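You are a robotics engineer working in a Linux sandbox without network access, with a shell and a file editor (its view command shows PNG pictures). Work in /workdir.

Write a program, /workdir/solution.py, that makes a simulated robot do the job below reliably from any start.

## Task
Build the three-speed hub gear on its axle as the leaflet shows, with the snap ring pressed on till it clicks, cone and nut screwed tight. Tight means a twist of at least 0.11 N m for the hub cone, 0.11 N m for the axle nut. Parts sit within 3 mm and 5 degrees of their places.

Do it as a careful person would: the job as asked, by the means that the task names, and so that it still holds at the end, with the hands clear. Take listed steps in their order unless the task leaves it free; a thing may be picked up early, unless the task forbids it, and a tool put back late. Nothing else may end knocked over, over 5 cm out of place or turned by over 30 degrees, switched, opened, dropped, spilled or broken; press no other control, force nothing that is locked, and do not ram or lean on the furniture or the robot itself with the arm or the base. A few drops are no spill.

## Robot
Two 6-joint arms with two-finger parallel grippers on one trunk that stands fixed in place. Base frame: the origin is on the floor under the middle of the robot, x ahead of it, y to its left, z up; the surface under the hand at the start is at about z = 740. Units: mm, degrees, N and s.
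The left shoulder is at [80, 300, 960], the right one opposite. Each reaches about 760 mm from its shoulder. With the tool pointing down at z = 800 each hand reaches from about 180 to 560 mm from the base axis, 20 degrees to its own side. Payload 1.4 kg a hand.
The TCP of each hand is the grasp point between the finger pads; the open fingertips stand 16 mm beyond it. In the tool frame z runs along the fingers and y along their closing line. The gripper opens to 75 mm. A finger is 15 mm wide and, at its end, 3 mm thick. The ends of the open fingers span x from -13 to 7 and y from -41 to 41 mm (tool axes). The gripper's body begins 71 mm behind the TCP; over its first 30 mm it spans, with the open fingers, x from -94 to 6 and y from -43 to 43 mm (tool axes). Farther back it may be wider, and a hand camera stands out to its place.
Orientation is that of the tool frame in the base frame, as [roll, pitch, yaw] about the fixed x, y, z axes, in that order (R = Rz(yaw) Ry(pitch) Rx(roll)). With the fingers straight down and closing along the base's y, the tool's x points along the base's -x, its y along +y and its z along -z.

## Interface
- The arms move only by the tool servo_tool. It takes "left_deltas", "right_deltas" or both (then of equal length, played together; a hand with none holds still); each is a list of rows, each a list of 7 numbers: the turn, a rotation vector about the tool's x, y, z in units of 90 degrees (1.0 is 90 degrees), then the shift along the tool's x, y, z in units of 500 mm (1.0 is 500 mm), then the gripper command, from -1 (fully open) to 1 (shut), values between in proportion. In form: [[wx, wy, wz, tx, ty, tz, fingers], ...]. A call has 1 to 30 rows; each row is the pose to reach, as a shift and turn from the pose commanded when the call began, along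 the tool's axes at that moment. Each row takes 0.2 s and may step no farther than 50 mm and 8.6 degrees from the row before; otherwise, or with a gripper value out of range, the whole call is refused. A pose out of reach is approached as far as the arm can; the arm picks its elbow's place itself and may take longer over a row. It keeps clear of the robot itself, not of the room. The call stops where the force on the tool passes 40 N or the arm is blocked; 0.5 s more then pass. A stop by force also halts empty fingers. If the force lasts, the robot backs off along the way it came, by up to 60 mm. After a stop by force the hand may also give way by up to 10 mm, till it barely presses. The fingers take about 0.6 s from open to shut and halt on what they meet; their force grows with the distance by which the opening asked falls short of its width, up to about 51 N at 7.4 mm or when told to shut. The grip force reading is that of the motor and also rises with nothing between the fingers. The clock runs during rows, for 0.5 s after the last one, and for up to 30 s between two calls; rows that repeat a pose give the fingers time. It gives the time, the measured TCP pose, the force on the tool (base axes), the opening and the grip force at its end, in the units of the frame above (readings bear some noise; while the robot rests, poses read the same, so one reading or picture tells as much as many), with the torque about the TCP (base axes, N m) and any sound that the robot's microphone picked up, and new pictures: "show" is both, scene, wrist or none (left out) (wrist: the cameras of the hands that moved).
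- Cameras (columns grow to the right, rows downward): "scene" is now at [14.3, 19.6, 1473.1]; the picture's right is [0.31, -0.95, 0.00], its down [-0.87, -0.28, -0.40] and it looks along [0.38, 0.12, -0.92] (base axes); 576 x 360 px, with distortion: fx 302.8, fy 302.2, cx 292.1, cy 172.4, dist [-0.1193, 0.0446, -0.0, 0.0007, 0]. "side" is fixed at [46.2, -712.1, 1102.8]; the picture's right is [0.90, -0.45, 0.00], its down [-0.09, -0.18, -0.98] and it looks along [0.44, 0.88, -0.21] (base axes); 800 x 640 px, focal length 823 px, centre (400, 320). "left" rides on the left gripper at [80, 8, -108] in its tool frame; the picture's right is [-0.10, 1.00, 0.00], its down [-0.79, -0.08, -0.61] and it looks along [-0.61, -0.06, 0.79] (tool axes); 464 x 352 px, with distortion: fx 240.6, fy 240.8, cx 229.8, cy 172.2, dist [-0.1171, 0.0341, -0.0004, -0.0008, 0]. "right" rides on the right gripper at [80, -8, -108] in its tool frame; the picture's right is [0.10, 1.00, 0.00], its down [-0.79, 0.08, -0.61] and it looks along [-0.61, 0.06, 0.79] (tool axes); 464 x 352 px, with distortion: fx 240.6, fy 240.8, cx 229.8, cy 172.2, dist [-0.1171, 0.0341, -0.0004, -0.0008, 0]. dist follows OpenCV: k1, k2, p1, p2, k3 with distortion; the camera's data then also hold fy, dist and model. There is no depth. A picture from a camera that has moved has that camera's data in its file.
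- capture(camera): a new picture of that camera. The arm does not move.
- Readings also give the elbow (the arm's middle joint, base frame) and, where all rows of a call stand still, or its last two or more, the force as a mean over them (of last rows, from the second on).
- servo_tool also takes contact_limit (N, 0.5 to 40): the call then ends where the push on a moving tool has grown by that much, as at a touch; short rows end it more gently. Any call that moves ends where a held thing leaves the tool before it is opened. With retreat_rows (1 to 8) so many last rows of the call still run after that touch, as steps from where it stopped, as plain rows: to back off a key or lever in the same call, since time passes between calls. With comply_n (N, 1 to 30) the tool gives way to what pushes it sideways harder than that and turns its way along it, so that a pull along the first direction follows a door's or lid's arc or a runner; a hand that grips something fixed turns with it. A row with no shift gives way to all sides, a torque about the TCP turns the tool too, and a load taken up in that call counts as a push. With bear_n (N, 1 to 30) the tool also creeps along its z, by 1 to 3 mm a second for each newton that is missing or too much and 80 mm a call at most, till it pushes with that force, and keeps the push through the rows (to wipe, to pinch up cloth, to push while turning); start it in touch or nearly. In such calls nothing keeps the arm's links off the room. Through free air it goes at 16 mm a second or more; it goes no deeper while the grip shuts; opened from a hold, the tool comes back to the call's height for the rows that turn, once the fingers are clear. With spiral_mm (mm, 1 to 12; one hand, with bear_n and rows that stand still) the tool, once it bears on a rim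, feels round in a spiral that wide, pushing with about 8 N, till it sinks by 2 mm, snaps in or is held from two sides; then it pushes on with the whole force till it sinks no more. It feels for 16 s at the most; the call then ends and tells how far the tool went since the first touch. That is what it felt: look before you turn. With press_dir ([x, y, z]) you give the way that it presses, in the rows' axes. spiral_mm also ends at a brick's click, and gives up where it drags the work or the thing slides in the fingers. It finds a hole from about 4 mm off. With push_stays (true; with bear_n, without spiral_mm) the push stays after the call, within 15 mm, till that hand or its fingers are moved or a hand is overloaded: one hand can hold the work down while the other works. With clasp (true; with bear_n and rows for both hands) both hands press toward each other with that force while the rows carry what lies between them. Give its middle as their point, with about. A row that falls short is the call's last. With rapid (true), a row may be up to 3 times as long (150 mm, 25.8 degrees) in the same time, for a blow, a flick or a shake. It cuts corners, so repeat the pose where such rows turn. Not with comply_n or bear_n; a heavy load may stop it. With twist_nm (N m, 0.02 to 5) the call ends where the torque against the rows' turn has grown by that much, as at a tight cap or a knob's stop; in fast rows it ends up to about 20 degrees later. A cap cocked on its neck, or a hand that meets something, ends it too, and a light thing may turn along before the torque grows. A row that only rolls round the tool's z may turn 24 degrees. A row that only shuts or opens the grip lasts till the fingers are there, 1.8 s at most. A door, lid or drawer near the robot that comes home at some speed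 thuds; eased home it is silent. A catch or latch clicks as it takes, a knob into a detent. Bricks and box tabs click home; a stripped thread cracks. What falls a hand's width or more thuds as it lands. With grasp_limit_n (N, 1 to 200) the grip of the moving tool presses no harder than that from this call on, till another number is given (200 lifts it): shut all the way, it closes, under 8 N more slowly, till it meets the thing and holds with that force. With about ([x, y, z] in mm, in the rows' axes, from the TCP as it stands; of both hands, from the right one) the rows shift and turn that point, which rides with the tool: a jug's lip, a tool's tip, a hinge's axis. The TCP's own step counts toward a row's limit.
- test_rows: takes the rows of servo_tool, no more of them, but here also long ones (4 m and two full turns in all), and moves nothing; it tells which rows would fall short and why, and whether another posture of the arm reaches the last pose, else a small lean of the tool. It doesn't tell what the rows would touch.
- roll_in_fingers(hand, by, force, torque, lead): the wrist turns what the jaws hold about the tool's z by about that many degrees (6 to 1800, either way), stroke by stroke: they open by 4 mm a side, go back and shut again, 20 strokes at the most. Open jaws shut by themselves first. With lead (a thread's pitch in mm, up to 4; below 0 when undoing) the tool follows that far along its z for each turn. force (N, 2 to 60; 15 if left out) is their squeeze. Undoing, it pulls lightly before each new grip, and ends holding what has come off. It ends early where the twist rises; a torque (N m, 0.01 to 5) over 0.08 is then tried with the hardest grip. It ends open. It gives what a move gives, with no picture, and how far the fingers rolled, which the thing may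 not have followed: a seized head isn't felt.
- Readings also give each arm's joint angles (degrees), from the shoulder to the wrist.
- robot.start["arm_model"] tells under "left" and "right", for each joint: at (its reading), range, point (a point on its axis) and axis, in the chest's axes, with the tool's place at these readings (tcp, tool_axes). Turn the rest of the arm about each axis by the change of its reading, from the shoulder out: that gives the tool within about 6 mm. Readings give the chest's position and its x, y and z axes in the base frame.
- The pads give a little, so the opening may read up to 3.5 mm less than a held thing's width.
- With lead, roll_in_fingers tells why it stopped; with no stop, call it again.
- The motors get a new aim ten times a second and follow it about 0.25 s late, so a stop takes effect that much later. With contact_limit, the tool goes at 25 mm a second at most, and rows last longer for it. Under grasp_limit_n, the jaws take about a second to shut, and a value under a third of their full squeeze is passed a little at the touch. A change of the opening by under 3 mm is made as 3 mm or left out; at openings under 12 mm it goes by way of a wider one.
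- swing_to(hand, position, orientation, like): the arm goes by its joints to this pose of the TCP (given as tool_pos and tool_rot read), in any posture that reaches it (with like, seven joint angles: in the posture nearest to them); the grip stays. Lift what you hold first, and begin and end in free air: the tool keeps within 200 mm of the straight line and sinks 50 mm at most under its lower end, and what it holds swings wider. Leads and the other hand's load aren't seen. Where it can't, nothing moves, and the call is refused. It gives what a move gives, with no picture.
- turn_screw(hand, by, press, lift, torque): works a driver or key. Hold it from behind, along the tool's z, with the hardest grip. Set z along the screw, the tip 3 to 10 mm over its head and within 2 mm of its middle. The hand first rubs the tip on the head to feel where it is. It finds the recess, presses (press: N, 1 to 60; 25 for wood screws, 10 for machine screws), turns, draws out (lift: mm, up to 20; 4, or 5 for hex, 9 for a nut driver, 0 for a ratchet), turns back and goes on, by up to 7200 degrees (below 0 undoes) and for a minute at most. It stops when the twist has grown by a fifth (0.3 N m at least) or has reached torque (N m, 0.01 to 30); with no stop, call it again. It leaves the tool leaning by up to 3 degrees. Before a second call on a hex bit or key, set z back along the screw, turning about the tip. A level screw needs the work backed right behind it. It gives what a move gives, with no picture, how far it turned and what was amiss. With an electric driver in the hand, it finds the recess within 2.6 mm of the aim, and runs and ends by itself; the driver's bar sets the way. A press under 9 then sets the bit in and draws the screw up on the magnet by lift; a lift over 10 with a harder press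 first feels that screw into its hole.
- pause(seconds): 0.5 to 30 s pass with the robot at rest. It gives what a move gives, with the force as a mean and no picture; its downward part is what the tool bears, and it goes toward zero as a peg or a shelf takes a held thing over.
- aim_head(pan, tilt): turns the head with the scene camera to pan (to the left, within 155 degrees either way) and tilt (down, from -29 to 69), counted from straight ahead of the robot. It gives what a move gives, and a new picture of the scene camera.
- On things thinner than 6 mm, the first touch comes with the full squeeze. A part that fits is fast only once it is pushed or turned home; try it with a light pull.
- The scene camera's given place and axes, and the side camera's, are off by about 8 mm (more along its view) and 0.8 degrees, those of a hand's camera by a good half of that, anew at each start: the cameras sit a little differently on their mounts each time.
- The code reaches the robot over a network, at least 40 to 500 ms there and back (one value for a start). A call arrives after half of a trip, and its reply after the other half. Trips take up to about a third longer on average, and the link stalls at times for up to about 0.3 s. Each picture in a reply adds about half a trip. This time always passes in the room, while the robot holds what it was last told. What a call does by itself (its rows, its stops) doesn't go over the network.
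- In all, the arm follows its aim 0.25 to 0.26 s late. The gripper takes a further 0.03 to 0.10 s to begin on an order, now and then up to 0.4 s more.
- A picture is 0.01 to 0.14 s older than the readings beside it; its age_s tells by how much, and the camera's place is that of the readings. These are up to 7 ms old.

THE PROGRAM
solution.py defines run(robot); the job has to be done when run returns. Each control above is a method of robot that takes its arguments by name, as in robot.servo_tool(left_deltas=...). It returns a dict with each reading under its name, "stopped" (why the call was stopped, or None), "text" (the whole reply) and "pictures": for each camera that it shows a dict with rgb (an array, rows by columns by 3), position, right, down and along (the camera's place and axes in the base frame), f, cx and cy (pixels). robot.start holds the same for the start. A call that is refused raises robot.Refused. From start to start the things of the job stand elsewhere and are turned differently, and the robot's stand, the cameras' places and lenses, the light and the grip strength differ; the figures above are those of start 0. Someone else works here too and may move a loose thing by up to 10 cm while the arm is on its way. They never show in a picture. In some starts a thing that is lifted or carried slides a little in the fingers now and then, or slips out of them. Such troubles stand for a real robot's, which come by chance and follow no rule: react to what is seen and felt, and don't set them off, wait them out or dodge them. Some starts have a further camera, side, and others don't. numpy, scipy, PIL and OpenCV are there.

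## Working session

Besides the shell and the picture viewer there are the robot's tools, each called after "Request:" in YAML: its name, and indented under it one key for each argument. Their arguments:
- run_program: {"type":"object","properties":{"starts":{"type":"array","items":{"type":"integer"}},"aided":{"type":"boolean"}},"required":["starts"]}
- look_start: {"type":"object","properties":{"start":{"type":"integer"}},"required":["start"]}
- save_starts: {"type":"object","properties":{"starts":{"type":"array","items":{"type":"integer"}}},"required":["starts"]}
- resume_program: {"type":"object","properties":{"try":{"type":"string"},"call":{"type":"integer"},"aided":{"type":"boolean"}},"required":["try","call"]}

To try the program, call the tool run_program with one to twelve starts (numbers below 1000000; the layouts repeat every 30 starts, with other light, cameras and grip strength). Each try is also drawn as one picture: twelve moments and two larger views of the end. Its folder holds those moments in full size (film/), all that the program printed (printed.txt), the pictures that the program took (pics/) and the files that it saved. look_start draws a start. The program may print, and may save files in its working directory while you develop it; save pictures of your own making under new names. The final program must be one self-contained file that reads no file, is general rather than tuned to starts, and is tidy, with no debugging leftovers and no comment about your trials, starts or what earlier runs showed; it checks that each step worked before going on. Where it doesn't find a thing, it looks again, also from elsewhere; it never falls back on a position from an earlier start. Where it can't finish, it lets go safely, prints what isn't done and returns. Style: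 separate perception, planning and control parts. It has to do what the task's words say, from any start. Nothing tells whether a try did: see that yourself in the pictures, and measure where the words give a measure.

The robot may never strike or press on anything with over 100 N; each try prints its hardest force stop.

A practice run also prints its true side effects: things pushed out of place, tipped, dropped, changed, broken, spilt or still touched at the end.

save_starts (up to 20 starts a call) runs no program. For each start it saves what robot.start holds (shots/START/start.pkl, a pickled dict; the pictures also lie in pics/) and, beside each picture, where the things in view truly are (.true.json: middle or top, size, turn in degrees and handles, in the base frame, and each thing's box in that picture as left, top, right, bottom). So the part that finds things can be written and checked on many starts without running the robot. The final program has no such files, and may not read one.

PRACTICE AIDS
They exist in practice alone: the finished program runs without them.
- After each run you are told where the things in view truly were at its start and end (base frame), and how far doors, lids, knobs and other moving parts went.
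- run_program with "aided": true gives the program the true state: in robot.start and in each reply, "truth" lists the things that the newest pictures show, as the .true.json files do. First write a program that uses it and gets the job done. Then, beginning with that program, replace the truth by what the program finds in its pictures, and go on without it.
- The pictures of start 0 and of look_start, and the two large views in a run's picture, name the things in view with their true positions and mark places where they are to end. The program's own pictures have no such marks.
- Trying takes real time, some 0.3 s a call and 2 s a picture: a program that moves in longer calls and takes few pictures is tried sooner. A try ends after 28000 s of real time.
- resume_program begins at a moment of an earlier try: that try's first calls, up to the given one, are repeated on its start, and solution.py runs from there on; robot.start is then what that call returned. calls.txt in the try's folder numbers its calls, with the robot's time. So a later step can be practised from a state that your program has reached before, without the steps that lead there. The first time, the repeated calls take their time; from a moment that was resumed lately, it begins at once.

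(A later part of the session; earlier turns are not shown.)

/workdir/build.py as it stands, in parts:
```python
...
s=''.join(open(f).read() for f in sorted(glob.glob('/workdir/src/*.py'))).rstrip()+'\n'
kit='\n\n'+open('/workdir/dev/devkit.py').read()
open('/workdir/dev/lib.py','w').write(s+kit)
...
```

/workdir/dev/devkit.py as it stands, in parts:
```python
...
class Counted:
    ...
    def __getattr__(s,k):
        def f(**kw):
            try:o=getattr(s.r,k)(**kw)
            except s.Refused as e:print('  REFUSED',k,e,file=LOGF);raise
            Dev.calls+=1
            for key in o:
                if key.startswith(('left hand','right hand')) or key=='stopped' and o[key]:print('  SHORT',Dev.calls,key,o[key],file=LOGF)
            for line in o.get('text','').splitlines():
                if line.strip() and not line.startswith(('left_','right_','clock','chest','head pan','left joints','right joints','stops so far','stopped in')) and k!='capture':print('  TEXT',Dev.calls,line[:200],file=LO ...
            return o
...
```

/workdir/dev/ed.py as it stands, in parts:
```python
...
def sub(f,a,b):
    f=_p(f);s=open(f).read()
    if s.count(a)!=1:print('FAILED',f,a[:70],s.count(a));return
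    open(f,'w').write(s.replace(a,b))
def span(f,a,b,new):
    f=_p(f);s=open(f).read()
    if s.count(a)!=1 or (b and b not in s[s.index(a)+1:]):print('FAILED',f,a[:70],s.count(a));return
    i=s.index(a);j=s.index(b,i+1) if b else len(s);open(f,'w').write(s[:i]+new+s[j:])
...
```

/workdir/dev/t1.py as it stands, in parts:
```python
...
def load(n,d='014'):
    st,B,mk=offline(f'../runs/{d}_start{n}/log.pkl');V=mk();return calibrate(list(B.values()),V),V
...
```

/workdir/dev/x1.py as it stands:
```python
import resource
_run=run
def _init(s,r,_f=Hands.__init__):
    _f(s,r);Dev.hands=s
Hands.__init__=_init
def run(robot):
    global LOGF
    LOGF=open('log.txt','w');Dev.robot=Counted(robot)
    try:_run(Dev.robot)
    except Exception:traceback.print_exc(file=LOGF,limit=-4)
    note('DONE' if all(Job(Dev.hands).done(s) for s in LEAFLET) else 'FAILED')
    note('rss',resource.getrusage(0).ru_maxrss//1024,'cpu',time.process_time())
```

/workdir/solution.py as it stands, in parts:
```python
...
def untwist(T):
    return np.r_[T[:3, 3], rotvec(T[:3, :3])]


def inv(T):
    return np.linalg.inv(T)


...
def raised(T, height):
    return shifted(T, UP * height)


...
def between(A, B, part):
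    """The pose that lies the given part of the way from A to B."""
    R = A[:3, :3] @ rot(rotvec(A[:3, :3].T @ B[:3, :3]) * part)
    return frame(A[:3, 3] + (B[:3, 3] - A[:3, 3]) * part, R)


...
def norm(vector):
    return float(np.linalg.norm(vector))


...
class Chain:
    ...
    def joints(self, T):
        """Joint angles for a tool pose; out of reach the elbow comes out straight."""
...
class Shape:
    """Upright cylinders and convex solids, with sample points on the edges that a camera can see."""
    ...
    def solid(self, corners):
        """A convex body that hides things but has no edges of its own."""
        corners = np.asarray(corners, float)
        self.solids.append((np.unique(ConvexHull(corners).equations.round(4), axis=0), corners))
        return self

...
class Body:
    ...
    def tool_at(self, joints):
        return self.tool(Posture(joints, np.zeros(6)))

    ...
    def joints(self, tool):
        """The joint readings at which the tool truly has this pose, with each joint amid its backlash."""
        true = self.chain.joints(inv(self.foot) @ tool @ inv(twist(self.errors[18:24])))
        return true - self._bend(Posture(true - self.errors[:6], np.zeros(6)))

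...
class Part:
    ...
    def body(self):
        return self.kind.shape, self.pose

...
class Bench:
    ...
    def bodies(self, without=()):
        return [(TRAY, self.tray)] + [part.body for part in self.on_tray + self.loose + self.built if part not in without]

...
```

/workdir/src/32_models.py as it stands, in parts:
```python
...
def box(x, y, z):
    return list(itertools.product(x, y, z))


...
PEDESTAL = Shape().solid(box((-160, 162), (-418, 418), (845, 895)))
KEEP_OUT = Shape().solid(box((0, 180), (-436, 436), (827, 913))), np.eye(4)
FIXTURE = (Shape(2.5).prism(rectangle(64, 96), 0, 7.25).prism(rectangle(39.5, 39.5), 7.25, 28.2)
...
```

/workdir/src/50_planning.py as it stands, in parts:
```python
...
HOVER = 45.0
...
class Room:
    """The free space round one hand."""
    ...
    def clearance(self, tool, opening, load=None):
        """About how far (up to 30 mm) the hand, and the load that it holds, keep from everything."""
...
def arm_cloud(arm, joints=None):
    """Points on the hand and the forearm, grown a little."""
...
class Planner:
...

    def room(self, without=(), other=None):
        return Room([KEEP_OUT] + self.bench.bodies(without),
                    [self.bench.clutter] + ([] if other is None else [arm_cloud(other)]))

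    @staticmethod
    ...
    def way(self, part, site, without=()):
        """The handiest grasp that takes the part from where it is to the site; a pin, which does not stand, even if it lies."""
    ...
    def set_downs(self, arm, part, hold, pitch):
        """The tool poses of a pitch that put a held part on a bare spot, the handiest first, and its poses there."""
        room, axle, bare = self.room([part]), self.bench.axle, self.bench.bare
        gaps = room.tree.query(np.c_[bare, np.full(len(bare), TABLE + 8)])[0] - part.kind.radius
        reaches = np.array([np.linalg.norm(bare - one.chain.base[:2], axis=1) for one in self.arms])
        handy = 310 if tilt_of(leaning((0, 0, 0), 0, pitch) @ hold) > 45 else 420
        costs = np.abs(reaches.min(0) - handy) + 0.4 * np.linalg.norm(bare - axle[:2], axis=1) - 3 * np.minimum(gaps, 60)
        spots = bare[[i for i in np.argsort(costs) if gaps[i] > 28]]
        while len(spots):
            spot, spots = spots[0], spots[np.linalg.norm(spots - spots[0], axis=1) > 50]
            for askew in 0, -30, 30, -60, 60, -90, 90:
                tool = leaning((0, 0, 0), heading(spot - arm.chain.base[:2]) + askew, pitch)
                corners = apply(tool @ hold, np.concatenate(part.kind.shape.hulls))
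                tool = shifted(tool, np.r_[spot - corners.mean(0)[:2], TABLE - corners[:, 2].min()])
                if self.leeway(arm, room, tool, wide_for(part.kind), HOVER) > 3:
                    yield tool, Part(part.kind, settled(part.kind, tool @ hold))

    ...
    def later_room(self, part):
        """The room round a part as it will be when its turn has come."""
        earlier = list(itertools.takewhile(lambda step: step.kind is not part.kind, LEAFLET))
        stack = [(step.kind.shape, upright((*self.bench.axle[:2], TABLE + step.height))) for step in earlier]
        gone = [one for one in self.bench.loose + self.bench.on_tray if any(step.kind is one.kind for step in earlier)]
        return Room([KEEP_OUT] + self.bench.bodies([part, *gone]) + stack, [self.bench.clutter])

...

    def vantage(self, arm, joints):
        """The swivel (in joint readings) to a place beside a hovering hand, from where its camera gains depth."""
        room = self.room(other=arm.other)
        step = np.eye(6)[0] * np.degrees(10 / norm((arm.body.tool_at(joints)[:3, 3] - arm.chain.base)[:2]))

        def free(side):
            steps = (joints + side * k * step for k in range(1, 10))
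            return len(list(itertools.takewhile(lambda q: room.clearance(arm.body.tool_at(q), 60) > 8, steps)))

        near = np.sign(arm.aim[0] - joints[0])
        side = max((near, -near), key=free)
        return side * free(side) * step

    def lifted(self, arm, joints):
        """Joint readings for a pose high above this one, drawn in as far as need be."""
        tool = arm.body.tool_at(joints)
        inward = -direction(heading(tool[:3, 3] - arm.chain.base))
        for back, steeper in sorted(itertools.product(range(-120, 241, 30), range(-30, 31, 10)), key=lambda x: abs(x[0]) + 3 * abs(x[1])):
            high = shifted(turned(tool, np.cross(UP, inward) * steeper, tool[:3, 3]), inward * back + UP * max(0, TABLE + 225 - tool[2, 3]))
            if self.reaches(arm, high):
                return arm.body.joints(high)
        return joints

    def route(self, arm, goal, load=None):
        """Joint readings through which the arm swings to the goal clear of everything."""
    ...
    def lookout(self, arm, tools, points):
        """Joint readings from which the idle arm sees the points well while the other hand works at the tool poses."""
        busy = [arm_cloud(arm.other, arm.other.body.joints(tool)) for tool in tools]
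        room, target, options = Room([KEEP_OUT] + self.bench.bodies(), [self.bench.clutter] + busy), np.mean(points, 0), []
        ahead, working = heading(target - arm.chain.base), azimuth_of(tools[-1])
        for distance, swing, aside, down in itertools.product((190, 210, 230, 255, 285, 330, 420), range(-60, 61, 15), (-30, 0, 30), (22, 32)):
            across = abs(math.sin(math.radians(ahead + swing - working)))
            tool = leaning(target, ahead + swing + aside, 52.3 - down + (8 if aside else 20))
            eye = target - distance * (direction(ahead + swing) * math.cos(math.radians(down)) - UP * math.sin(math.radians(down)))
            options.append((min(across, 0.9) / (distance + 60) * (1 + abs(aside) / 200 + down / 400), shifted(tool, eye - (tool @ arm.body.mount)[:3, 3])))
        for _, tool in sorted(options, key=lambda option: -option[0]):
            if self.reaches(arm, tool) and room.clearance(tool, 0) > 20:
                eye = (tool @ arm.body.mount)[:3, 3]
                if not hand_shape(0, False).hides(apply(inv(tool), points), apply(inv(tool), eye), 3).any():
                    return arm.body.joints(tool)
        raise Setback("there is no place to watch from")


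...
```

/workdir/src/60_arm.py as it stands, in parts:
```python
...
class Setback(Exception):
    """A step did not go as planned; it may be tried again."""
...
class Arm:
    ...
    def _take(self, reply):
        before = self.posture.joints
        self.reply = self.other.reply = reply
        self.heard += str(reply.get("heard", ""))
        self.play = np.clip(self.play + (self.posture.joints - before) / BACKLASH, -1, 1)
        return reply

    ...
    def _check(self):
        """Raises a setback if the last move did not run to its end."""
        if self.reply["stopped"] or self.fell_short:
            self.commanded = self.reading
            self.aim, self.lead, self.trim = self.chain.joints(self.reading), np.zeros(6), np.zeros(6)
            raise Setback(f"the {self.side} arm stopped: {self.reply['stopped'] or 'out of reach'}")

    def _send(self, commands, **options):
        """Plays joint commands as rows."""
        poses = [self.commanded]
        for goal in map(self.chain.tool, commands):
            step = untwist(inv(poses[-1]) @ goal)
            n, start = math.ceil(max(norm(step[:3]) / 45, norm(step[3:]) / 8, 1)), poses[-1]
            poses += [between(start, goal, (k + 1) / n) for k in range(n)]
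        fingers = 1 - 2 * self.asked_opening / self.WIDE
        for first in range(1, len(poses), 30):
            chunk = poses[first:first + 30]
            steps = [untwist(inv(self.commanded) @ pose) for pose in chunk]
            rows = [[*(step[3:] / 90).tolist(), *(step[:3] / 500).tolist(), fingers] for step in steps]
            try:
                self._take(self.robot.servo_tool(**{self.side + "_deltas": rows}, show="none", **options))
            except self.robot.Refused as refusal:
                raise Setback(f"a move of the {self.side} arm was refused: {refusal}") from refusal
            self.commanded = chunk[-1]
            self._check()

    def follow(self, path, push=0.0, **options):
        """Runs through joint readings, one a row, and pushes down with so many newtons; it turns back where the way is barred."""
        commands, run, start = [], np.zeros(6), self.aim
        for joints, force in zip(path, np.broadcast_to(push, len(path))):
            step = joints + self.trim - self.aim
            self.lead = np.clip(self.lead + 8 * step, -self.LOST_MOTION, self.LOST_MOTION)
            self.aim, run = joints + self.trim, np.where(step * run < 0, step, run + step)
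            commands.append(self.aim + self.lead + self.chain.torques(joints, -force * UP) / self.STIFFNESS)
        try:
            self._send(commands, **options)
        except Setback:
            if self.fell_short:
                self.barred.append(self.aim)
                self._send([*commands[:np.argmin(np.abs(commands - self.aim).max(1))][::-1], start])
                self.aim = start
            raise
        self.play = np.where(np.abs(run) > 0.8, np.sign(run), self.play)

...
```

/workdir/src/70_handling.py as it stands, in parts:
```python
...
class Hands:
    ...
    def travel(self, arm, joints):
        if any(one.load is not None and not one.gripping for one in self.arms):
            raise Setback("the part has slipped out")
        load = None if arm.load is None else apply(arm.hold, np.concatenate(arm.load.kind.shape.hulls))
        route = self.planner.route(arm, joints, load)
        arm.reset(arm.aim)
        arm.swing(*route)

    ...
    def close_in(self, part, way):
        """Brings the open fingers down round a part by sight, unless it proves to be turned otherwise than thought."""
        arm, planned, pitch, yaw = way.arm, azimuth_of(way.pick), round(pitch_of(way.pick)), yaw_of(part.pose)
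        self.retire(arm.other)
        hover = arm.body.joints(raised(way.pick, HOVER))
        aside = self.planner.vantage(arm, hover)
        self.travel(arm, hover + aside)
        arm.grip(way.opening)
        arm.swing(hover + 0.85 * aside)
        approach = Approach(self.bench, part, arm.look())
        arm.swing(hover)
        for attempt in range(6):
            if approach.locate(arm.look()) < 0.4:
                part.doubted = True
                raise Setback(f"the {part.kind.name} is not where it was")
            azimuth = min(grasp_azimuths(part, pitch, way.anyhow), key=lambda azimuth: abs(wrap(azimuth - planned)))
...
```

```bash
cd /workdir; python -c "
import pickle,collections,re
o=pickle.load(open('runs/063_start0/probe.pkl','rb'))
c=collections.Counter(re.sub(r'[0-9]+\.[0-9]+','#',t) for _,t in o)
for k,v in c.most_common(14):print(v,k[:420])
"; cat dev/ed.py
```

```text
202 every row is in reach
20 right hand would fall short: row 4 (row 4: the arm would meet the robot's body; short by # mm and # degrees; no clear posture reaches the last pose from here)
12 right hand would fall short: row 4 (row 4: the arm would meet the robot's body; short by # mm and # degrees; no clear posture reaches the last pose from here; it does with the tool turned by [-#, #, #] degrees about the base axes)
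10 right hand would fall short: row 4 (row 4: the arm would meet the robot's body; short by # mm and # degrees; no clear posture reaches the last pose from here; it does with the tool turned by [#, #, #] degrees about the base axes)
8 right hand would fall short: row 4 (row 4: the arm would meet the robot's body; short by # mm and # degrees; no clear posture reaches the last pose from here; it does with the tool turned by [#, #, -#] degrees about the base axes)
8 right hand would fall short: row 4 (row 4: the arm would meet the robot's body; short by # mm and # degrees; no clear posture reaches the last pose from here; it does with the tool turned by [-#, #, -#] degrees about the base axes)
import os
def _p(f):return '/workdir/'+(f if '/' in f else 'src/'+f)
def sub(f,a,b):
    f=_p(f);s=open(f).read()
    if s.count(a)!=1:print('FAILED',f,a[:70],s.count(a));return
    open(f,'w').write(s.replace(a,b))
def span(f,a,b,new):
    f=_p(f);s=open(f).read()
    if s.count(a)!=1 or (b and b not in s[s.index(a)+1:]):print('FAILED',f,a[:70],s.count(a));return
    i=s.index(a);j=s.index(b,i+1) if b else len(s);open(f,'w').write(s[:i]+new+s[j:])
def add(f,t):open(_p(f),'a').write(t)
```

```bash
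cd /workdir/dev; cat > /tmp/e.py <<'EOF'
from ed import *
sub('32_models.py','KEEP_OUT = Shape().solid(box((0, 180), (-436, 436), (827, 913))), np.eye(4)','KEEP_OUT = Shape().solid(box((0, 185), (-440, 440), (825, 915)))')
sub('50_planning.py','''    def room(self, without=(), other=None):
        return Room([KEEP_OUT] + self.bench.bodies(without),
                    [self.bench.clutter] + ([] if other is None else [arm_cloud(other)]))
''','''    def room(self, without=(), other=None, robot=PEDESTAL, bodies=(), points=()):
        """The free space without some parts, and with the other arm and further things."""
        return Room([(robot, np.eye(4)), *self.bench.bodies(without), *bodies],
                    [self.bench.clutter, *points] + ([] if other is None else [arm_cloud(other)]))
''')
sub('50_planning.py','room, axle, bare = self.room([part]), self.bench.axle','room, axle, bare = self.room([part], robot=KEEP_OUT), self.bench.axle')
sub('50_planning.py','return Room([KEEP_OUT] + self.bench.bodies([part, *gone]) + stack, [self.bench.clutter])','return self.room([part, *gone], bodies=stack)')
sub('50_planning.py','Room([KEEP_OUT] + self.bench.bodies(), [self.bench.clutter] + busy), np','self.room(robot=KEEP_OUT, points=busy), np')
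span('50_planning.py','    def vantage(self','    def lifted(','''    def vantages(self, arm, joints):
        """Swivels (in joint readings) to places beside a hovering hand from where its camera gains depth, the widest first."""
        room = self.room(other=arm.other)
        step = np.eye(6)[0] * np.degrees(10 / norm((arm.body.tool_at(joints)[:3, 3] - arm.chain.base)[:2]))

        def free(side):
            steps = (joints + side * k * step for k in range(1, 10))
            return side * len(list(itertools.takewhile(lambda q: room.clearance(arm.body.tool_at(q), 60) > 8, steps)))

        near = np.sign(arm.aim[0] - joints[0])
        return [count * step for count in sorted(np.outer((1, 0.4), (free(near), free(-near))).ravel(), key=abs, reverse=True) + [0]]

''')
span('60_arm.py','    def _send(self','    def follow(self','''    def _rows(self, poses):
        steps = [untwist(inv(self.commanded) @ pose) for pose in poses]
        fingers = 1 - 2 * self.asked_opening / self.WIDE
        return {self.side + "_deltas": [[*(step[3:] / 90).tolist(), *(step[:3] / 500).tolist(), fingers] for step in steps]}

    def _send(self, commands, **options):
        """Plays joint commands as rows."""
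        poses = [self.commanded]
        for goal in map(self.chain.tool, commands):
            step = untwist(inv(poses[-1]) @ goal)
            n, start = math.ceil(max(norm(step[:3]) / 45, norm(step[3:]) / 8, 1)), poses[-1]
            poses += [between(start, goal, (k + 1) / n) for k in range(n)]
        for first in range(1, len(poses), 30):
            chunk = poses[first:first + 30]
            try:
                self._take(self.robot.servo_tool(**self._rows(chunk), show="none", **options))
            except self.robot.Refused as refusal:
                raise Setback(f"a move of the {self.side} arm was refused: {refusal}") from refusal
            self.commanded = chunk[-1]
            self._check()

    def rehearse(self, *stops):
        """Whether the robot would let the arm swing through the joint readings, as far as its own body goes."""
        path = [a + (b - a) * k / 3 for a, b in zip((self.aim, *stops), stops) for k in (1, 2, 3)]
        try:
            return "robot's body" not in self.robot.test_rows(**self._rows(map(self.chain.tool, path)))["text"]
        except self.robot.Refused:
            return True

''')
sub('70_handling.py','''        hover = arm.body.joints(raised(way.pick, HOVER))
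        aside = self.planner.vantage(arm, hover)
        self.travel(arm, hover + aside)
''','''        hover, pick = (arm.body.joints(raised(way.pick, height)) for height in (HOVER, 0))
        aside = next((one for one in self.planner.vantages(arm, hover) if arm.rehearse(*self.planner.route(arm, hover + one), hover, pick)), None)
        if aside is None:
            arm.barred.append(pick)
            return False
        self.travel(arm, hover + aside)
''')
sub('70_handling.py','by sight, unless it proves to be turned otherwise than thought.','by sight, unless the way is barred or the part is turned otherwise than thought.')
sub('../dev/devkit.py' if 0 else 'dev/devkit.py',"and k!='capture':print","and k!='capture' and line!='every row is in reach':print")
EOF
PYTHONPATH=. python /tmp/e.py; cd ..; ./build.py x1.py; cd dev; python lint.py ../solution.py; (OMP_NUM_THREADS=1 timeout 550 python t21.py 8 27 28 3 > /tmp/o1.txt 2>&1 &) ; OMP_NUM_THREADS=1 timeout 550 python t21.py 9 0 26 7; sleep 5; cat /tmp/o1.txt
```

```text
undefined set()
unused ['persistent_id', 'reducer_override', 'persistent_load']
self-calls []
9 [509.  29.] [] ['d:pawl'] 7
0 [458.  80.] ['pinion:61'] ['d:pinion', 'd:pawl', 'd:pawl', 'd:pawl'] 27
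26 [ 458. -121.] ['pawl:46'] ['e:pawl', 'd:pawl'] 11
7 [509. 130.] ['pinion:70'] ['d:spring', 'd:spring'] 11
8 [ 454. -340.] [] ['d:pawl', 'd:pawl'] 7
27 [408.  80.] ['ring:63'] ['d:pinion', 'd:pawl'] 12
28 [408.  31.] ['spring:30'] ['e:spring', 'd:pawl'] 21
3 [408. -70.] [] [] 7
```

Request:
run_program:
  starts: [146,128,148,129,147,123,120,127]

```text
start 146: the program ran to its end; ended at 2014 s after 1314 calls; force stops 0; side effects: none; picture: runs/064_start146/film.png
truly, at the start (base frame, mm): planet cage middle [299.0, -166.0, 749.0], turned -143.0 degrees; pinion pin middle [493.0, -200.0, 764.0], turned -105.0 degrees; planet pinion middle [325.0, 40.0, 745.0], turned -127.0 degrees; pinion pin middle [483.0, -239.0, 764.0], turned -105.0 degrees; planet pinion middle [580.0, 58.0, 745.0], turned 49.0 degrees; pinion pin middle [472.0, -277.0, 764.0], turned -105.0 degrees; planet pinion middle [477.0, 236.0, 745.0], turned -98.0 degrees; cage plate middle [545.0, -230.0, 762.0], turned -65.0 degrees; sliding clutch middle [330.0, 99.0, 749.0], turned -148.0 degrees; gear ring middle [564.0, -20.0, 760.0], turned -90.0 degrees; clutch spring middle [537.0, -498.0, 749.0], turned -68.0 degrees; pawl middle [490.0, -482.0, 747.0], turned 67.0 degrees; pawl middle [498.0, -144.0, 742.0], turned -94.0 degrees; ball ring middle [558.0, 175.0, 750.0], turned -103.0 degrees; sprocket driver middle [380.0, -44.0, 754.0], turned -59.0 degrees; sprocket middle [541.0, -316.0, 762.0], turned -95.0 degrees
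truly, at the end (base frame, mm): planet cage middle [458.0, -120.0, 791.0], turned 178.0 degrees; pinion pin middle [445.0, -111.0, 804.0], turned -146.0 degrees; planet pinion middle [472.0, -113.0, 805.0], turned 133.0 degrees; pinion pin middle [458.0, -136.0, 804.0], turned -40.0 degrees; planet pinion middle [457.0, -136.0, 805.0], turned 159.0 degrees; pinion pin middle [472.0, -113.0, 804.0], turned 103.0 degrees; planet pinion middle [445.0, -111.0, 805.0], turned -130.0 degrees; cage plate middle [458.0, -120.0, 812.0], turned -62.0 degrees; sliding clutch middle [458.0, -120.0, 824.0], turned -178.0 degrees; gear ring middle [459.0, -120.0, 808.0], turned -103.0 degrees; clutch spring middle [458.0, -120.0, 843.0], turned -20.0 degrees; pawl middle [442.0, -116.0, 829.0], turned 70.0 degrees; pawl middle [498.0, -144.0, 742.0], turned -94.0 degrees; ball ring middle [558.0, 175.0, 750.0], turned -103.0 degrees; sprocket driver middle [380.0, -44.0, 754.0], turned -59.0 degrees; sprocket middle [541.0, -316.0, 762.0], turned -95.0 degrees
Stopped: the pawl could not be fitted.
Not fitted: pawl, ball ring, sprocket driver, sprocket, snap ring, ball race, hub cone, axle nut.

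start 128: the program ran to its end; ended at 272 s after 177 calls; force stops 11, the hardest at 66 N; side effects: none; picture: runs/064_start128/film.png
truly, at the start (base frame, mm): planet cage middle [535.0, -372.0, 749.0], turned -19.0 degrees; pinion pin middle [350.0, -369.0, 764.0], turned -126.0 degrees; planet pinion middle [732.0, -333.0, 745.0], turned -147.0 degrees; pinion pin middle [326.0, -401.0, 764.0], turned -126.0 degrees; planet pinion middle [592.0, -65.0, 745.0], turned 75.0 degrees; pinion pin middle [303.0, -434.0, 764.0], turned -126.0 degrees; planet pinion middle [515.0, -284.0, 745.0], turned 19.0 degrees; cage plate middle [387.0, -415.0, 762.0], turned -86.0 degrees; sliding clutch middle [453.0, -54.0, 749.0], turned -139.0 degrees; gear ring middle [265.0, -308.0, 760.0], turned 153.0 degrees; clutch spring middle [365.0, -262.0, 749.0], turned -97.0 degrees; pawl middle [139.0, -460.0, 747.0], turned 128.0 degrees; pawl middle [197.0, -424.0, 747.0], turned -7.0 degrees; ball ring middle [540.0, -129.0, 750.0], turned 180.0 degrees; sprocket driver middle [661.0, -116.0, 754.0], turned -35.0 degrees; sprocket middle [353.0, -495.0, 762.0], turned -116.0 degrees
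truly, at the end (base frame, mm): planet cage middle [451.0, -338.0, 791.0], turned -175.0 degrees; pinion pin middle [350.0, -369.0, 764.0], turned -126.0 degrees; planet pinion middle [732.0, -333.0, 745.0], turned -147.0 degrees; pinion pin middle [326.0, -401.0, 764.0], turned -126.0 degrees; planet pinion middle [592.0, -65.0, 745.0], turned 75.0 degrees; pinion pin middle [303.0, -434.0, 764.0], turned -126.0 degrees; planet pinion middle [515.0, -284.0, 745.0], turned 19.0 degrees; cage plate middle [387.0, -415.0, 762.0], turned -86.0 degrees; sliding clutch middle [453.0, -54.0, 749.0], turned -139.0 degrees; gear ring middle [265.0, -308.0, 760.0], turned 153.0 degrees; clutch spring middle [365.0, -262.0, 749.0], turned -97.0 degrees; pawl middle [139.0, -460.0, 747.0], turned 128.0 degrees; pawl middle [197.0, -424.0, 747.0], turned -7.0 degrees; ball ring middle [540.0, -129.0, 750.0], turned 180.0 degrees; sprocket driver middle [661.0, -116.0, 754.0], turned -35.0 degrees; sprocket middle [353.0, -495.0, 762.0], turned -116.0 degrees
Stopped: the planet cage could not be fitted.
Not fitted: planet cage, pinion pin, planet pinion, cage plate, sliding clutch, gear ring, clutch spring, pawl, ball ring, sprocket driver, sprocket, snap ring, ball race, hub cone, axle nut.

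start 148: the program ran to its end; ended at 2518 s after 1744 calls; force stops 0; side effects: none; picture: runs/064_start148/film.png
truly, at the start (base frame, mm): planet cage middle [285.0, 137.0, 749.0], turned -175.0 degrees; pinion pin middle [375.0, -71.0, 764.0], turned -85.0 degrees; planet pinion middle [340.0, 2.0, 745.0], turned -174.0 degrees; pinion pin middle [379.0, -111.0, 764.0], turned -85.0 degrees; planet pinion middle [327.0, -151.0, 745.0], turned -9.0 degrees; pinion pin middle [382.0, -151.0, 764.0], turned -85.0 degrees; planet pinion middle [257.0, 77.0, 745.0], turned 99.0 degrees; cage plate middle [433.0, -81.0, 762.0], turned -45.0 degrees; sliding clutch middle [495.0, 149.0, 749.0], turned -54.0 degrees; gear ring middle [463.0, 326.0, 760.0], turned -141.0 degrees; clutch spring middle [413.0, 1.0, 758.0], turned 116.0 degrees; pawl middle [374.0, -323.0, 747.0], turned -89.0 degrees; pawl middle [214.0, -344.0, 747.0], turned -77.0 degrees; ball ring middle [315.0, 243.0, 750.0], turned 118.0 degrees; sprocket driver middle [487.0, 43.0, 754.0], turned -60.0 degrees; sprocket middle [461.0, -163.0, 762.0], turned -75.0 degrees
truly, at the end (base frame, mm): planet cage middle [408.0, 30.0, 791.0], turned 165.0 degrees; pinion pin middle [397.0, 41.0, 804.0], turned -85.0 degrees; planet pinion middle [404.0, 15.0, 805.0], turned -54.0 degrees; pinion pin middle [404.0, 14.0, 804.0], turned -33.0 degrees; planet pinion middle [398.0, 41.0, 805.0], turned 14.0 degrees; pinion pin middle [424.0, 33.0, 804.0], turned 90.0 degrees; planet pinion middle [423.0, 33.0, 805.0], turned -144.0 degrees; cage plate middle [408.0, 29.0, 812.0], turned -81.0 degrees; sliding clutch middle [408.0, 30.0, 824.0], turned -55.0 degrees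; gear ring middle [407.0, 29.0, 808.0], turned -59.0 degrees; clutch spring middle [408.0, 30.0, 843.0], turned 67.0 degrees; pawl middle [190.0, -109.0, 742.0], turned 120.0 degrees; pawl middle [423.0, 38.0, 829.0], turned -59.0 degrees; ball ring middle [315.0, 243.0, 750.0], turned 118.0 degrees; sprocket driver middle [487.0, 43.0, 754.0], turned -60.0 degrees; sprocket middle [460.0, -164.0, 762.0], turned -75.0 degrees
Stopped: the pawl could not be fitted.
Not fitted: pawl, ball ring, sprocket driver, sprocket, snap ring, ball race, hub cone, axle nut.

start 129: the program ran to its end; ended at 3057 s after 1775 calls; force stops 0; side effects: none; picture: runs/064_start129/film.png
truly, at the start (base frame, mm): planet cage middle [385.0, -179.0, 749.0], turned 127.0 degrees; pinion pin middle [472.0, -92.0, 764.0], turned -90.0 degrees; planet pinion middle [392.0, 206.0, 745.0], turned 75.0 degrees; pinion pin middle [472.0, -132.0, 764.0], turned -90.0 degrees; planet pinion middle [333.0, 52.0, 745.0], turned -1.0 degrees; pinion pin middle [472.0, -172.0, 764.0], turned -90.0 degrees; planet pinion middle [531.0, 345.0, 745.0], turned -159.0 degrees; cage plate middle [529.0, -107.0, 762.0], turned -50.0 degrees; sliding clutch middle [469.0, 402.0, 749.0], turned -37.0 degrees; gear ring middle [649.0, -12.0, 760.0], turned -164.0 degrees; clutch spring middle [582.0, 3.0, 749.0], turned 51.0 degrees; pawl middle [684.0, -83.0, 747.0], turned 164.0 degrees; pawl middle [647.0, -190.0, 747.0], turned 127.0 degrees; ball ring middle [566.0, 203.0, 750.0], turned 53.0 degrees; sprocket driver middle [395.0, 123.0, 754.0], turned -156.0 degrees; sprocket middle [549.0, -191.0, 762.0], turned -80.0 degrees
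truly, at the end (base frame, mm): planet cage middle [508.0, 30.0, 791.0], turned -105.0 degrees; pinion pin middle [523.0, 26.0, 804.0], turned 51.0 degrees; planet pinion middle [497.0, 19.0, 805.0], turned 61.0 degrees; pinion pin middle [497.0, 19.0, 804.0], turned -56.0 degrees; planet pinion middle [504.0, 45.0, 805.0], turned -133.0 degrees; pinion pin middle [504.0, 45.0, 804.0], turned -169.0 degrees; planet pinion middle [523.0, 26.0, 805.0], turned -1.0 degrees; cage plate middle [508.0, 30.0, 812.0], turned 12.0 degrees; sliding clutch middle [508.0, 30.0, 824.0], turned -95.0 degrees; gear ring middle [508.0, 30.0, 808.0], turned -136.0 degrees; clutch spring middle [508.0, 30.0, 843.0], turned 5.0 degrees; pawl middle [496.0, 42.0, 829.0], turned -133.0 degrees; pawl middle [520.0, 17.0, 829.0], turned -138.0 degrees; ball ring middle [508.0, 30.0, 832.0], turned 36.0 degrees; sprocket driver middle [508.0, 31.0, 846.0], turned -166.0 degrees; sprocket middle [508.0, 31.0, 849.0], turned -45.0 degrees
The hub gear is built.

start 147: the program ran to its end; ended at 631 s after 422 calls; force stops 0; side effects: none; picture: runs/064_start147/film.png
truly, at the start (base frame, mm): planet cage middle [292.0, 432.0, 749.0], turned -11.0 degrees; pinion pin middle [319.0, 5.0, 764.0], turned -99.0 degrees; planet pinion middle [251.0, 295.0, 745.0], turned -128.0 degrees; pinion pin middle [313.0, -34.0, 764.0], turned -99.0 degrees; planet pinion middle [204.0, 142.0, 745.0], turned 57.0 degrees; pinion pin middle [307.0, -74.0, 764.0], turned -99.0 degrees; planet pinion middle [276.0, 185.0, 745.0], turned -122.0 degrees; cage plate middle [374.0, -19.0, 762.0], turned -59.0 degrees; sliding clutch middle [540.0, 109.0, 749.0], turned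 98.0 degrees; gear ring middle [551.0, 262.0, 760.0], turned -106.0 degrees; clutch spring middle [431.0, 188.0, 749.0], turned -179.0 degrees; pawl middle [603.0, 4.0, 747.0], turned -99.0 degrees; pawl middle [522.0, 9.0, 747.0], turned 49.0 degrees; ball ring middle [347.0, 94.0, 750.0], turned 42.0 degrees; sprocket driver middle [485.0, 363.0, 754.0], turned 119.0 degrees; sprocket middle [380.0, -105.0, 762.0], turned -89.0 degrees
truly, at the end (base frame, mm): planet cage middle [408.0, 80.0, 791.0], turned 164.0 degrees; pinion pin middle [424.0, 83.0, 804.0], turned 34.0 degrees; planet pinion middle [251.0, 295.0, 745.0], turned -128.0 degrees; pinion pin middle [404.0, 64.0, 804.0], turned 32.0 degrees; planet pinion middle [204.0, 142.0, 745.0], turned 57.0 degrees; pinion pin middle [397.0, 91.0, 804.0], turned -90.0 degrees; planet pinion middle [404.0, 64.0, 805.0], turned -127.0 degrees; cage plate middle [374.0, -19.0, 762.0], turned -59.0 degrees; sliding clutch middle [540.0, 109.0, 749.0], turned 98.0 degrees; gear ring middle [551.0, 262.0, 760.0], turned -106.0 degrees; clutch spring middle [431.0, 188.0, 749.0], turned -179.0 degrees; pawl middle [603.0, 4.0, 747.0], turned -99.0 degrees; pawl middle [522.0, 9.0, 747.0], turned 49.0 degrees; ball ring middle [347.0, 94.0, 750.0], turned 42.0 degrees; sprocket driver middle [485.0, 363.0, 754.0], turned 119.0 degrees; sprocket middle [380.0, -105.0, 762.0], turned -89.0 degrees
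Stopped: the planet pinion could not be fitted.
Not fitted: planet pinion, cage plate, sliding clutch, gear ring, clutch spring, pawl, ball ring, sprocket driver, sprocket, snap ring, ball race, hub cone, axle nut.

start 123: the program ran to its end; ended at 2694 s after 1786 calls; force stops 0; side effects: none; picture: runs/064_start123/film.png
truly, at the start (base frame, mm): planet cage middle [266.0, -22.0, 749.0], turned -54.0 degrees; pinion pin middle [329.0, -181.0, 764.0], turned -96.0 degrees; planet pinion middle [219.0, 151.0, 745.0], turned -156.0 degrees; pinion pin middle [325.0, -220.0, 764.0], turned -96.0 degrees; planet pinion middle [564.0, 6.0, 745.0], turned 46.0 degrees; pinion pin middle [321.0, -260.0, 764.0], turned -96.0 degrees; planet pinion middle [284.0, 244.0, 745.0], turned 135.0 degrees; cage plate middle [385.0, -202.0, 762.0], turned -56.0 degrees; sliding clutch middle [498.0, 90.0, 749.0], turned 52.0 degrees; gear ring middle [325.0, 157.0, 760.0], turned 160.0 degrees; clutch spring middle [453.0, 33.0, 749.0], turned 22.0 degrees; pawl middle [569.0, -162.0, 747.0], turned -97.0 degrees; ball ring middle [550.0, 191.0, 750.0], turned 93.0 degrees; sprocket driver middle [561.0, -79.0, 754.0], turned -180.0 degrees; sprocket middle [395.0, -288.0, 762.0], turned -86.0 degrees; hub ball race middle [354.0, -364.0, 762.0], turned -96.0 degrees
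truly, at the end (base frame, mm): planet cage middle [408.0, -70.0, 791.0], turned -52.0 degrees; pinion pin middle [393.0, -64.0, 804.0], turned -52.0 degrees; planet pinion middle [394.0, -63.0, 805.0], turned -90.0 degrees; pinion pin middle [420.0, -60.0, 804.0], turned -173.0 degrees; planet pinion middle [409.0, -86.0, 805.0], turned 166.0 degrees; pinion pin middle [410.0, -86.0, 804.0], turned 68.0 degrees; planet pinion middle [420.0, -61.0, 805.0], turned -78.0 degrees; cage plate middle [408.0, -70.0, 812.0], turned -54.0 degrees; sliding clutch middle [408.0, -70.0, 824.0], turned 28.0 degrees; gear ring middle [408.0, -69.0, 808.0], turned 138.0 degrees; clutch spring middle [408.0, -70.0, 843.0], turned 20.0 degrees; pawl middle [396.0, -82.0, 829.0], turned -42.0 degrees; ball ring middle [408.0, -70.0, 832.0], turned 59.0 degrees; sprocket driver middle [408.0, -70.0, 846.0], turned -175.0 degrees; sprocket middle [408.0, -69.0, 849.0], turned -54.0 degrees; hub ball race middle [408.0, -70.0, 859.0], turned -55.0 degrees
The hub gear is built.

start 120: the program ran to its end; ended at 3223 s after 1716 calls; force stops 0; side effects: none; picture: runs/064_start120/film.png
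truly, at the start (base frame, mm): planet cage middle [369.0, 134.0, 749.0], turned -79.0 degrees; pinion pin middle [384.0, -37.0, 764.0], turned -88.0 degrees; planet pinion middle [455.0, 141.0, 745.0], turned 22.0 degrees; pinion pin middle [385.0, -77.0, 764.0], turned -88.0 degrees; planet pinion middle [498.0, 298.0, 745.0], turned 144.0 degrees; pinion pin middle [387.0, -117.0, 764.0], turned -88.0 degrees; planet pinion middle [307.0, 232.0, 745.0], turned 96.0 degrees; cage plate middle [441.0, -50.0, 762.0], turned -48.0 degrees; sliding clutch middle [444.0, 341.0, 749.0], turned 67.0 degrees; gear ring middle [308.0, 426.0, 760.0], turned -89.0 degrees; clutch spring middle [626.0, -198.0, 749.0], turned -124.0 degrees; pawl middle [488.0, 14.0, 742.0], turned 155.0 degrees; ball ring middle [590.0, 136.0, 750.0], turned -142.0 degrees; sprocket driver middle [613.0, 18.0, 754.0], turned 65.0 degrees; sprocket middle [464.0, -134.0, 762.0], turned -78.0 degrees; hub ball race middle [435.0, -215.0, 762.0], turned -88.0 degrees
truly, at the end (base frame, mm): planet cage middle [458.0, 80.0, 791.0], turned 166.0 degrees; pinion pin middle [446.0, 91.0, 804.0], turned -176.0 degrees; planet pinion middle [447.0, 91.0, 805.0], turned 75.0 degrees; pinion pin middle [473.0, 84.0, 804.0], turned 74.0 degrees; planet pinion middle [454.0, 65.0, 805.0], turned -127.0 degrees; planet pinion middle [473.0, 85.0, 805.0], turned -128.0 degrees; cage plate middle [458.0, 80.0, 812.0], turned -78.0 degrees; sliding clutch middle [457.0, 80.0, 824.0], turned 33.0 degrees; gear ring middle [457.0, 81.0, 808.0], turned -132.0 degrees; clutch spring middle [457.0, 80.0, 843.0], turned -102.0 degrees; pawl middle [471.0, 69.0, 829.0], turned 49.0 degrees; pawl middle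 [461.0, 194.0, 742.0], turned -102.0 degrees; ball ring middle [590.0, 136.0, 750.0], turned -142.0 degrees; sprocket driver middle [613.0, 18.0, 754.0], turned 65.0 degrees; sprocket middle [464.0, -134.0, 762.0], turned -78.0 degrees; hub ball race middle [434.0, -215.0, 762.0], turned -88.0 degrees
Stopped: the pawl could not be fitted.
Not fitted: pawl, ball ring, sprocket driver, sprocket, snap ring, ball race, hub cone, axle nut.

start 127: the program ran to its end; ended at 3093 s after 1698 calls; force stops 0; side effects: none; picture: runs/064_start127/film.png
truly, at the start (base frame, mm): planet cage middle [419.0, 467.0, 749.0], turned 4.0 degrees; pinion pin middle [408.0, -53.0, 764.0], turned -79.0 degrees; planet pinion middle [459.0, 178.0, 745.0], turned 7.0 degrees; pinion pin middle [415.0, -92.0, 764.0], turned -79.0 degrees; planet pinion middle [495.0, 415.0, 745.0], turned 170.0 degrees; pinion pin middle [423.0, -132.0, 764.0], turned -79.0 degrees; planet pinion middle [409.0, 254.0, 745.0], turned -51.0 degrees; cage plate middle [467.0, -57.0, 762.0], turned -39.0 degrees; sliding clutch middle [577.0, 180.0, 749.0], turned 129.0 degrees; gear ring middle [616.0, 107.0, 760.0], turned -147.0 degrees; clutch spring middle [590.0, -122.0, 747.0], turned -80.0 degrees; pawl middle [502.0, 207.0, 747.0], turned -110.0 degrees; pawl middle [527.0, 50.0, 747.0], turned -2.0 degrees; ball ring middle [383.0, 331.0, 750.0], turned -65.0 degrees; sprocket driver middle [437.0, 89.0, 754.0], turned -156.0 degrees; sprocket middle [502.0, -136.0, 762.0], turned -69.0 degrees
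truly, at the end (base frame, mm): planet cage middle [508.0, 130.0, 791.0], turned -47.0 degrees; pinion pin middle [493.0, 134.0, 804.0], turned -49.0 degrees; planet pinion middle [519.0, 141.0, 805.0], turned -113.0 degrees; pinion pin middle [519.0, 142.0, 804.0], turned -160.0 degrees; planet pinion middle [493.0, 134.0, 805.0], turned 134.0 degrees; pinion pin middle [512.0, 115.0, 804.0], turned 83.0 degrees; planet pinion middle [512.0, 115.0, 805.0], turned 73.0 degrees; cage plate middle [508.0, 130.0, 812.0], turned -41.0 degrees; sliding clutch middle [508.0, 130.0, 824.0], turned 131.0 degrees; gear ring middle [509.0, 130.0, 808.0], turned 86.0 degrees; clutch spring middle [508.0, 130.0, 843.0], turned 131.0 degrees; pawl middle [526.0, 129.0, 829.0], turned 86.0 degrees; pawl middle [491.0, 132.0, 829.0], turned 91.0 degrees; ball ring middle [508.0, 130.0, 832.0], turned -97.0 degrees; sprocket driver middle [508.0, 131.0, 846.0], turned -113.0 degrees; sprocket middle [508.0, 130.0, 849.0], turned 8.0 degrees
The hub gear is built.
```

```bash
cd /workdir; for s in 146 128 148 147 120; do echo "== $s"; grep -E "SETBACK|SHORT|REFUSED|detour|aside|Error|Traceback" runs/064_start$s/log.txt | cut -c1-210 | head -24; done
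```

```text
== 146
   c873 detour pawl right 0.0 -4.9 [ 316.4 -112.8  756.6] 0.0 22
   c885 SETBACK the pawl is not where it was
   c968 detour pawl right 0.0 -4.9 [ 316.4 -112.8  756.6] 0.0 22
   c978 SETBACK the pawl is not where it was
   c1061 detour pawl right 0.0 -4.9 [ 316.4 -112.8  756.6] 0.0 22
   c1071 SETBACK the pawl is not where it was
   c1154 SETBACK the pawl was not found
   c1234 SETBACK there is no way to take the pawl
   c1234 SETBACK there is no way to take the pawl
   c1314 SETBACK there is no way to take the pawl
   c1314 SETBACK there is no way to take the pawl
== 128
  SHORT 155 stopped stopped in row 10 (right hand): the held thing left the tool; the commanded pose is now the measured one
   c155 SETBACK the right arm stopped: stopped in row 10 (right hand): the held thing left the tool; the commanded pose is now the measured one
  SHORT 157 stopped stopped in row 5 (right hand): the force on the tool passed its limit at 63 N (the readings are from after the stop); the commanded pose is now the measured one
   c157 SETBACK the right arm stopped: stopped in row 5 (right hand): the force on the tool passed its limit at 63 N (the readings are from after the stop); the commanded pose is now the measured one
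  SHORT 159 stopped stopped in row 5 (right hand): the force on the tool passed its limit at 56 N (the readings are from after the stop); the commanded pose is now the measured one
   c159 SETBACK the right arm stopped: stopped in row 5 (right hand): the force on the tool passed its limit at 56 N (the readings are from after the stop); the commanded pose is now the measured one
  SHORT 161 stopped stopped in row 4 (right hand): the force on the tool passed its limit at 62 N (the readings are from after the stop); the commanded pose is now the measured one
   c161 SETBACK the right arm stopped: stopped in row 4 (right hand): the force on the tool passed its limit at 62 N (the readings are from after the stop); the commanded pose is now the measured one
  SHORT 163 stopped stopped in row 5 (right hand): the force on the tool passed its limit at 50 N (the readings are from after the stop); the commanded pose is now the measured one
   c163 SETBACK the right arm stopped: stopped in row 5 (right hand): the force on the tool passed its limit at 50 N (the readings are from after the stop); the commanded pose is now the measured one
  SHORT 165 stopped stopped in row 4 (right hand): the force on the tool passed its limit at 56 N (the readings are from after the stop); the commanded pose is now the measured one
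   c165 SETBACK the right arm stopped: stopped in row 4 (right hand): the force on the tool passed its limit at 56 N (the readings are from after the stop); the commanded pose is now the measured one
  SHORT 167 stopped stopped in row 5 (right hand): the force on the tool passed its limit at 50 N (the readings are from after the stop); the commanded pose is now the measured one
   c167 SETBACK the right arm stopped: stopped in row 5 (right hand): the force on the tool passed its limit at 50 N (the readings are from after the stop); the commanded pose is now the measured one
  SHORT 169 stopped stopped in row 5 (right hand): the force on the tool passed its limit at 49 N (the readings are from after the stop); the commanded pose is now the measured one
   c169 SETBACK the right arm stopped: stopped in row 5 (right hand): the force on the tool passed its limit at 49 N (the readings are from after the stop); the commanded pose is now the measured one
  SHORT 171 stopped stopped in row 4 (right hand): the force on the tool passed its limit at 56 N (the readings are from after the stop); the commanded pose is now the measured one
  SHORT 173 stopped stopped in row 4 (right hand): the force on the tool passed its limit at 66 N (the readings are from after the stop); the commanded pose is now the measured one
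  SHORT 175 stopped stopped in row 5 (right hand): the force on the tool passed its limit at 60 N (the readings are from after the stop); the commanded pose is now the measured one
  SHORT 177 stopped stopped in row 5 (right hand): the force on the tool passed its limit at 58 N (the readings are from after the stop); the commanded pose is now the measured one
== 148
   c142 detour clutch spring right 45.0 57.0 [418.2 129.1 763. ] 0.0 30
  SHORT 874 stopped stopped in row 1 (right hand): the held thing left the tool; the commanded pose is now the measured one
   c874 SETBACK the right arm stopped: stopped in row 1 (right hand): the held thing left the tool; the commanded pose is now the measured one
   c928 SETBACK the parts at the axle do not look as they should
   c930 aside 44.0 [-0.7 -0.  -0.7]
   c1036 SETBACK the parts at the axle do not look as they should
   c1062 SETBACK the parts at the axle do not look as they should
   c1064 aside 47.0 [-0.8 -0.  -0.7]
   c1092 SETBACK the pawl is not where it was
   c1175 detour pawl right -30.0 -48.0 [315.6  -7.1 765.3] -89.3 28
  SHORT 1190 stopped stopped in row 7 (right hand): the arm was blocked; the commanded pose is now the measured one
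   c1190 SETBACK the right arm stopped: stopped in row 7 (right hand): the arm was blocked; the commanded pose is now the measured one
   c1273 detour pawl right -30.0 84.5 [315.6  -7.1 765.3] -89.3 28
   c1366 detour pawl left 20.0 23.2 [312.3 110.5 757.4] -60.4 28
   c1401 detour pawl left -34.0 -58.4 [439.2 134.4 756.7] 30.9 28
  SHORT 1476 stopped stopped in row 16 (right hand): the held thing left the tool; the commanded pose is now the measured one
   c1476 SETBACK the left arm stopped: stopped in row 16 (right hand): the held thing left the tool; the commanded pose is now the measured one
   c1561 detour pawl left -34.0 87.6 [440.1 134.5 762.1] 30.8 22
   c1579 SETBACK the fingers missed the pawl
   c1580 SETBACK there is no way to take the pawl
   c1664 SETBACK there is no way to take the pawl
   c1664 SETBACK there is no way to take the pawl
   c1664 SETBACK there is no way to take the pawl
   c1744 SETBACK there is no way to take the pawl
== 147
   c422 SETBACK the left arm has no clear way
   c422 SETBACK the left arm has no clear way
   c422 SETBACK the left arm has no clear way
   c422 SETBACK the left arm has no clear way
   c422 SETBACK the left arm has no clear way
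   c422 SETBACK the left arm has no clear way
   c422 SETBACK the left arm has no clear way
   c422 SETBACK the left arm has no clear way
== 120
   c811 detour pawl left 30.0 -73.9 [448.6 195.4 765.3] -30.3 28
   c863 SETBACK the pawl is not where it was
   c946 detour pawl right 30.0 60.2 [337.5 159.9 757. ] 0.0 28
   c980 detour pawl left -34.0 86.5 [439.6 195.4 756.7] 0.0 28
   c1083 detour pawl left -34.0 -94.3 [439.6 195.4 756.7] 0.0 28
   c1140 SETBACK the pawl is not where it was
   c1233 SETBACK the pawl is not where it was
   c1316 SETBACK the pawl was not found
   c1396 SETBACK the pawl was not found
   c1476 SETBACK the pawl was not found
   c1556 SETBACK the pawl was not found
   c1636 SETBACK the pawl was not found
   c1716 SETBACK the pawl was not found
```

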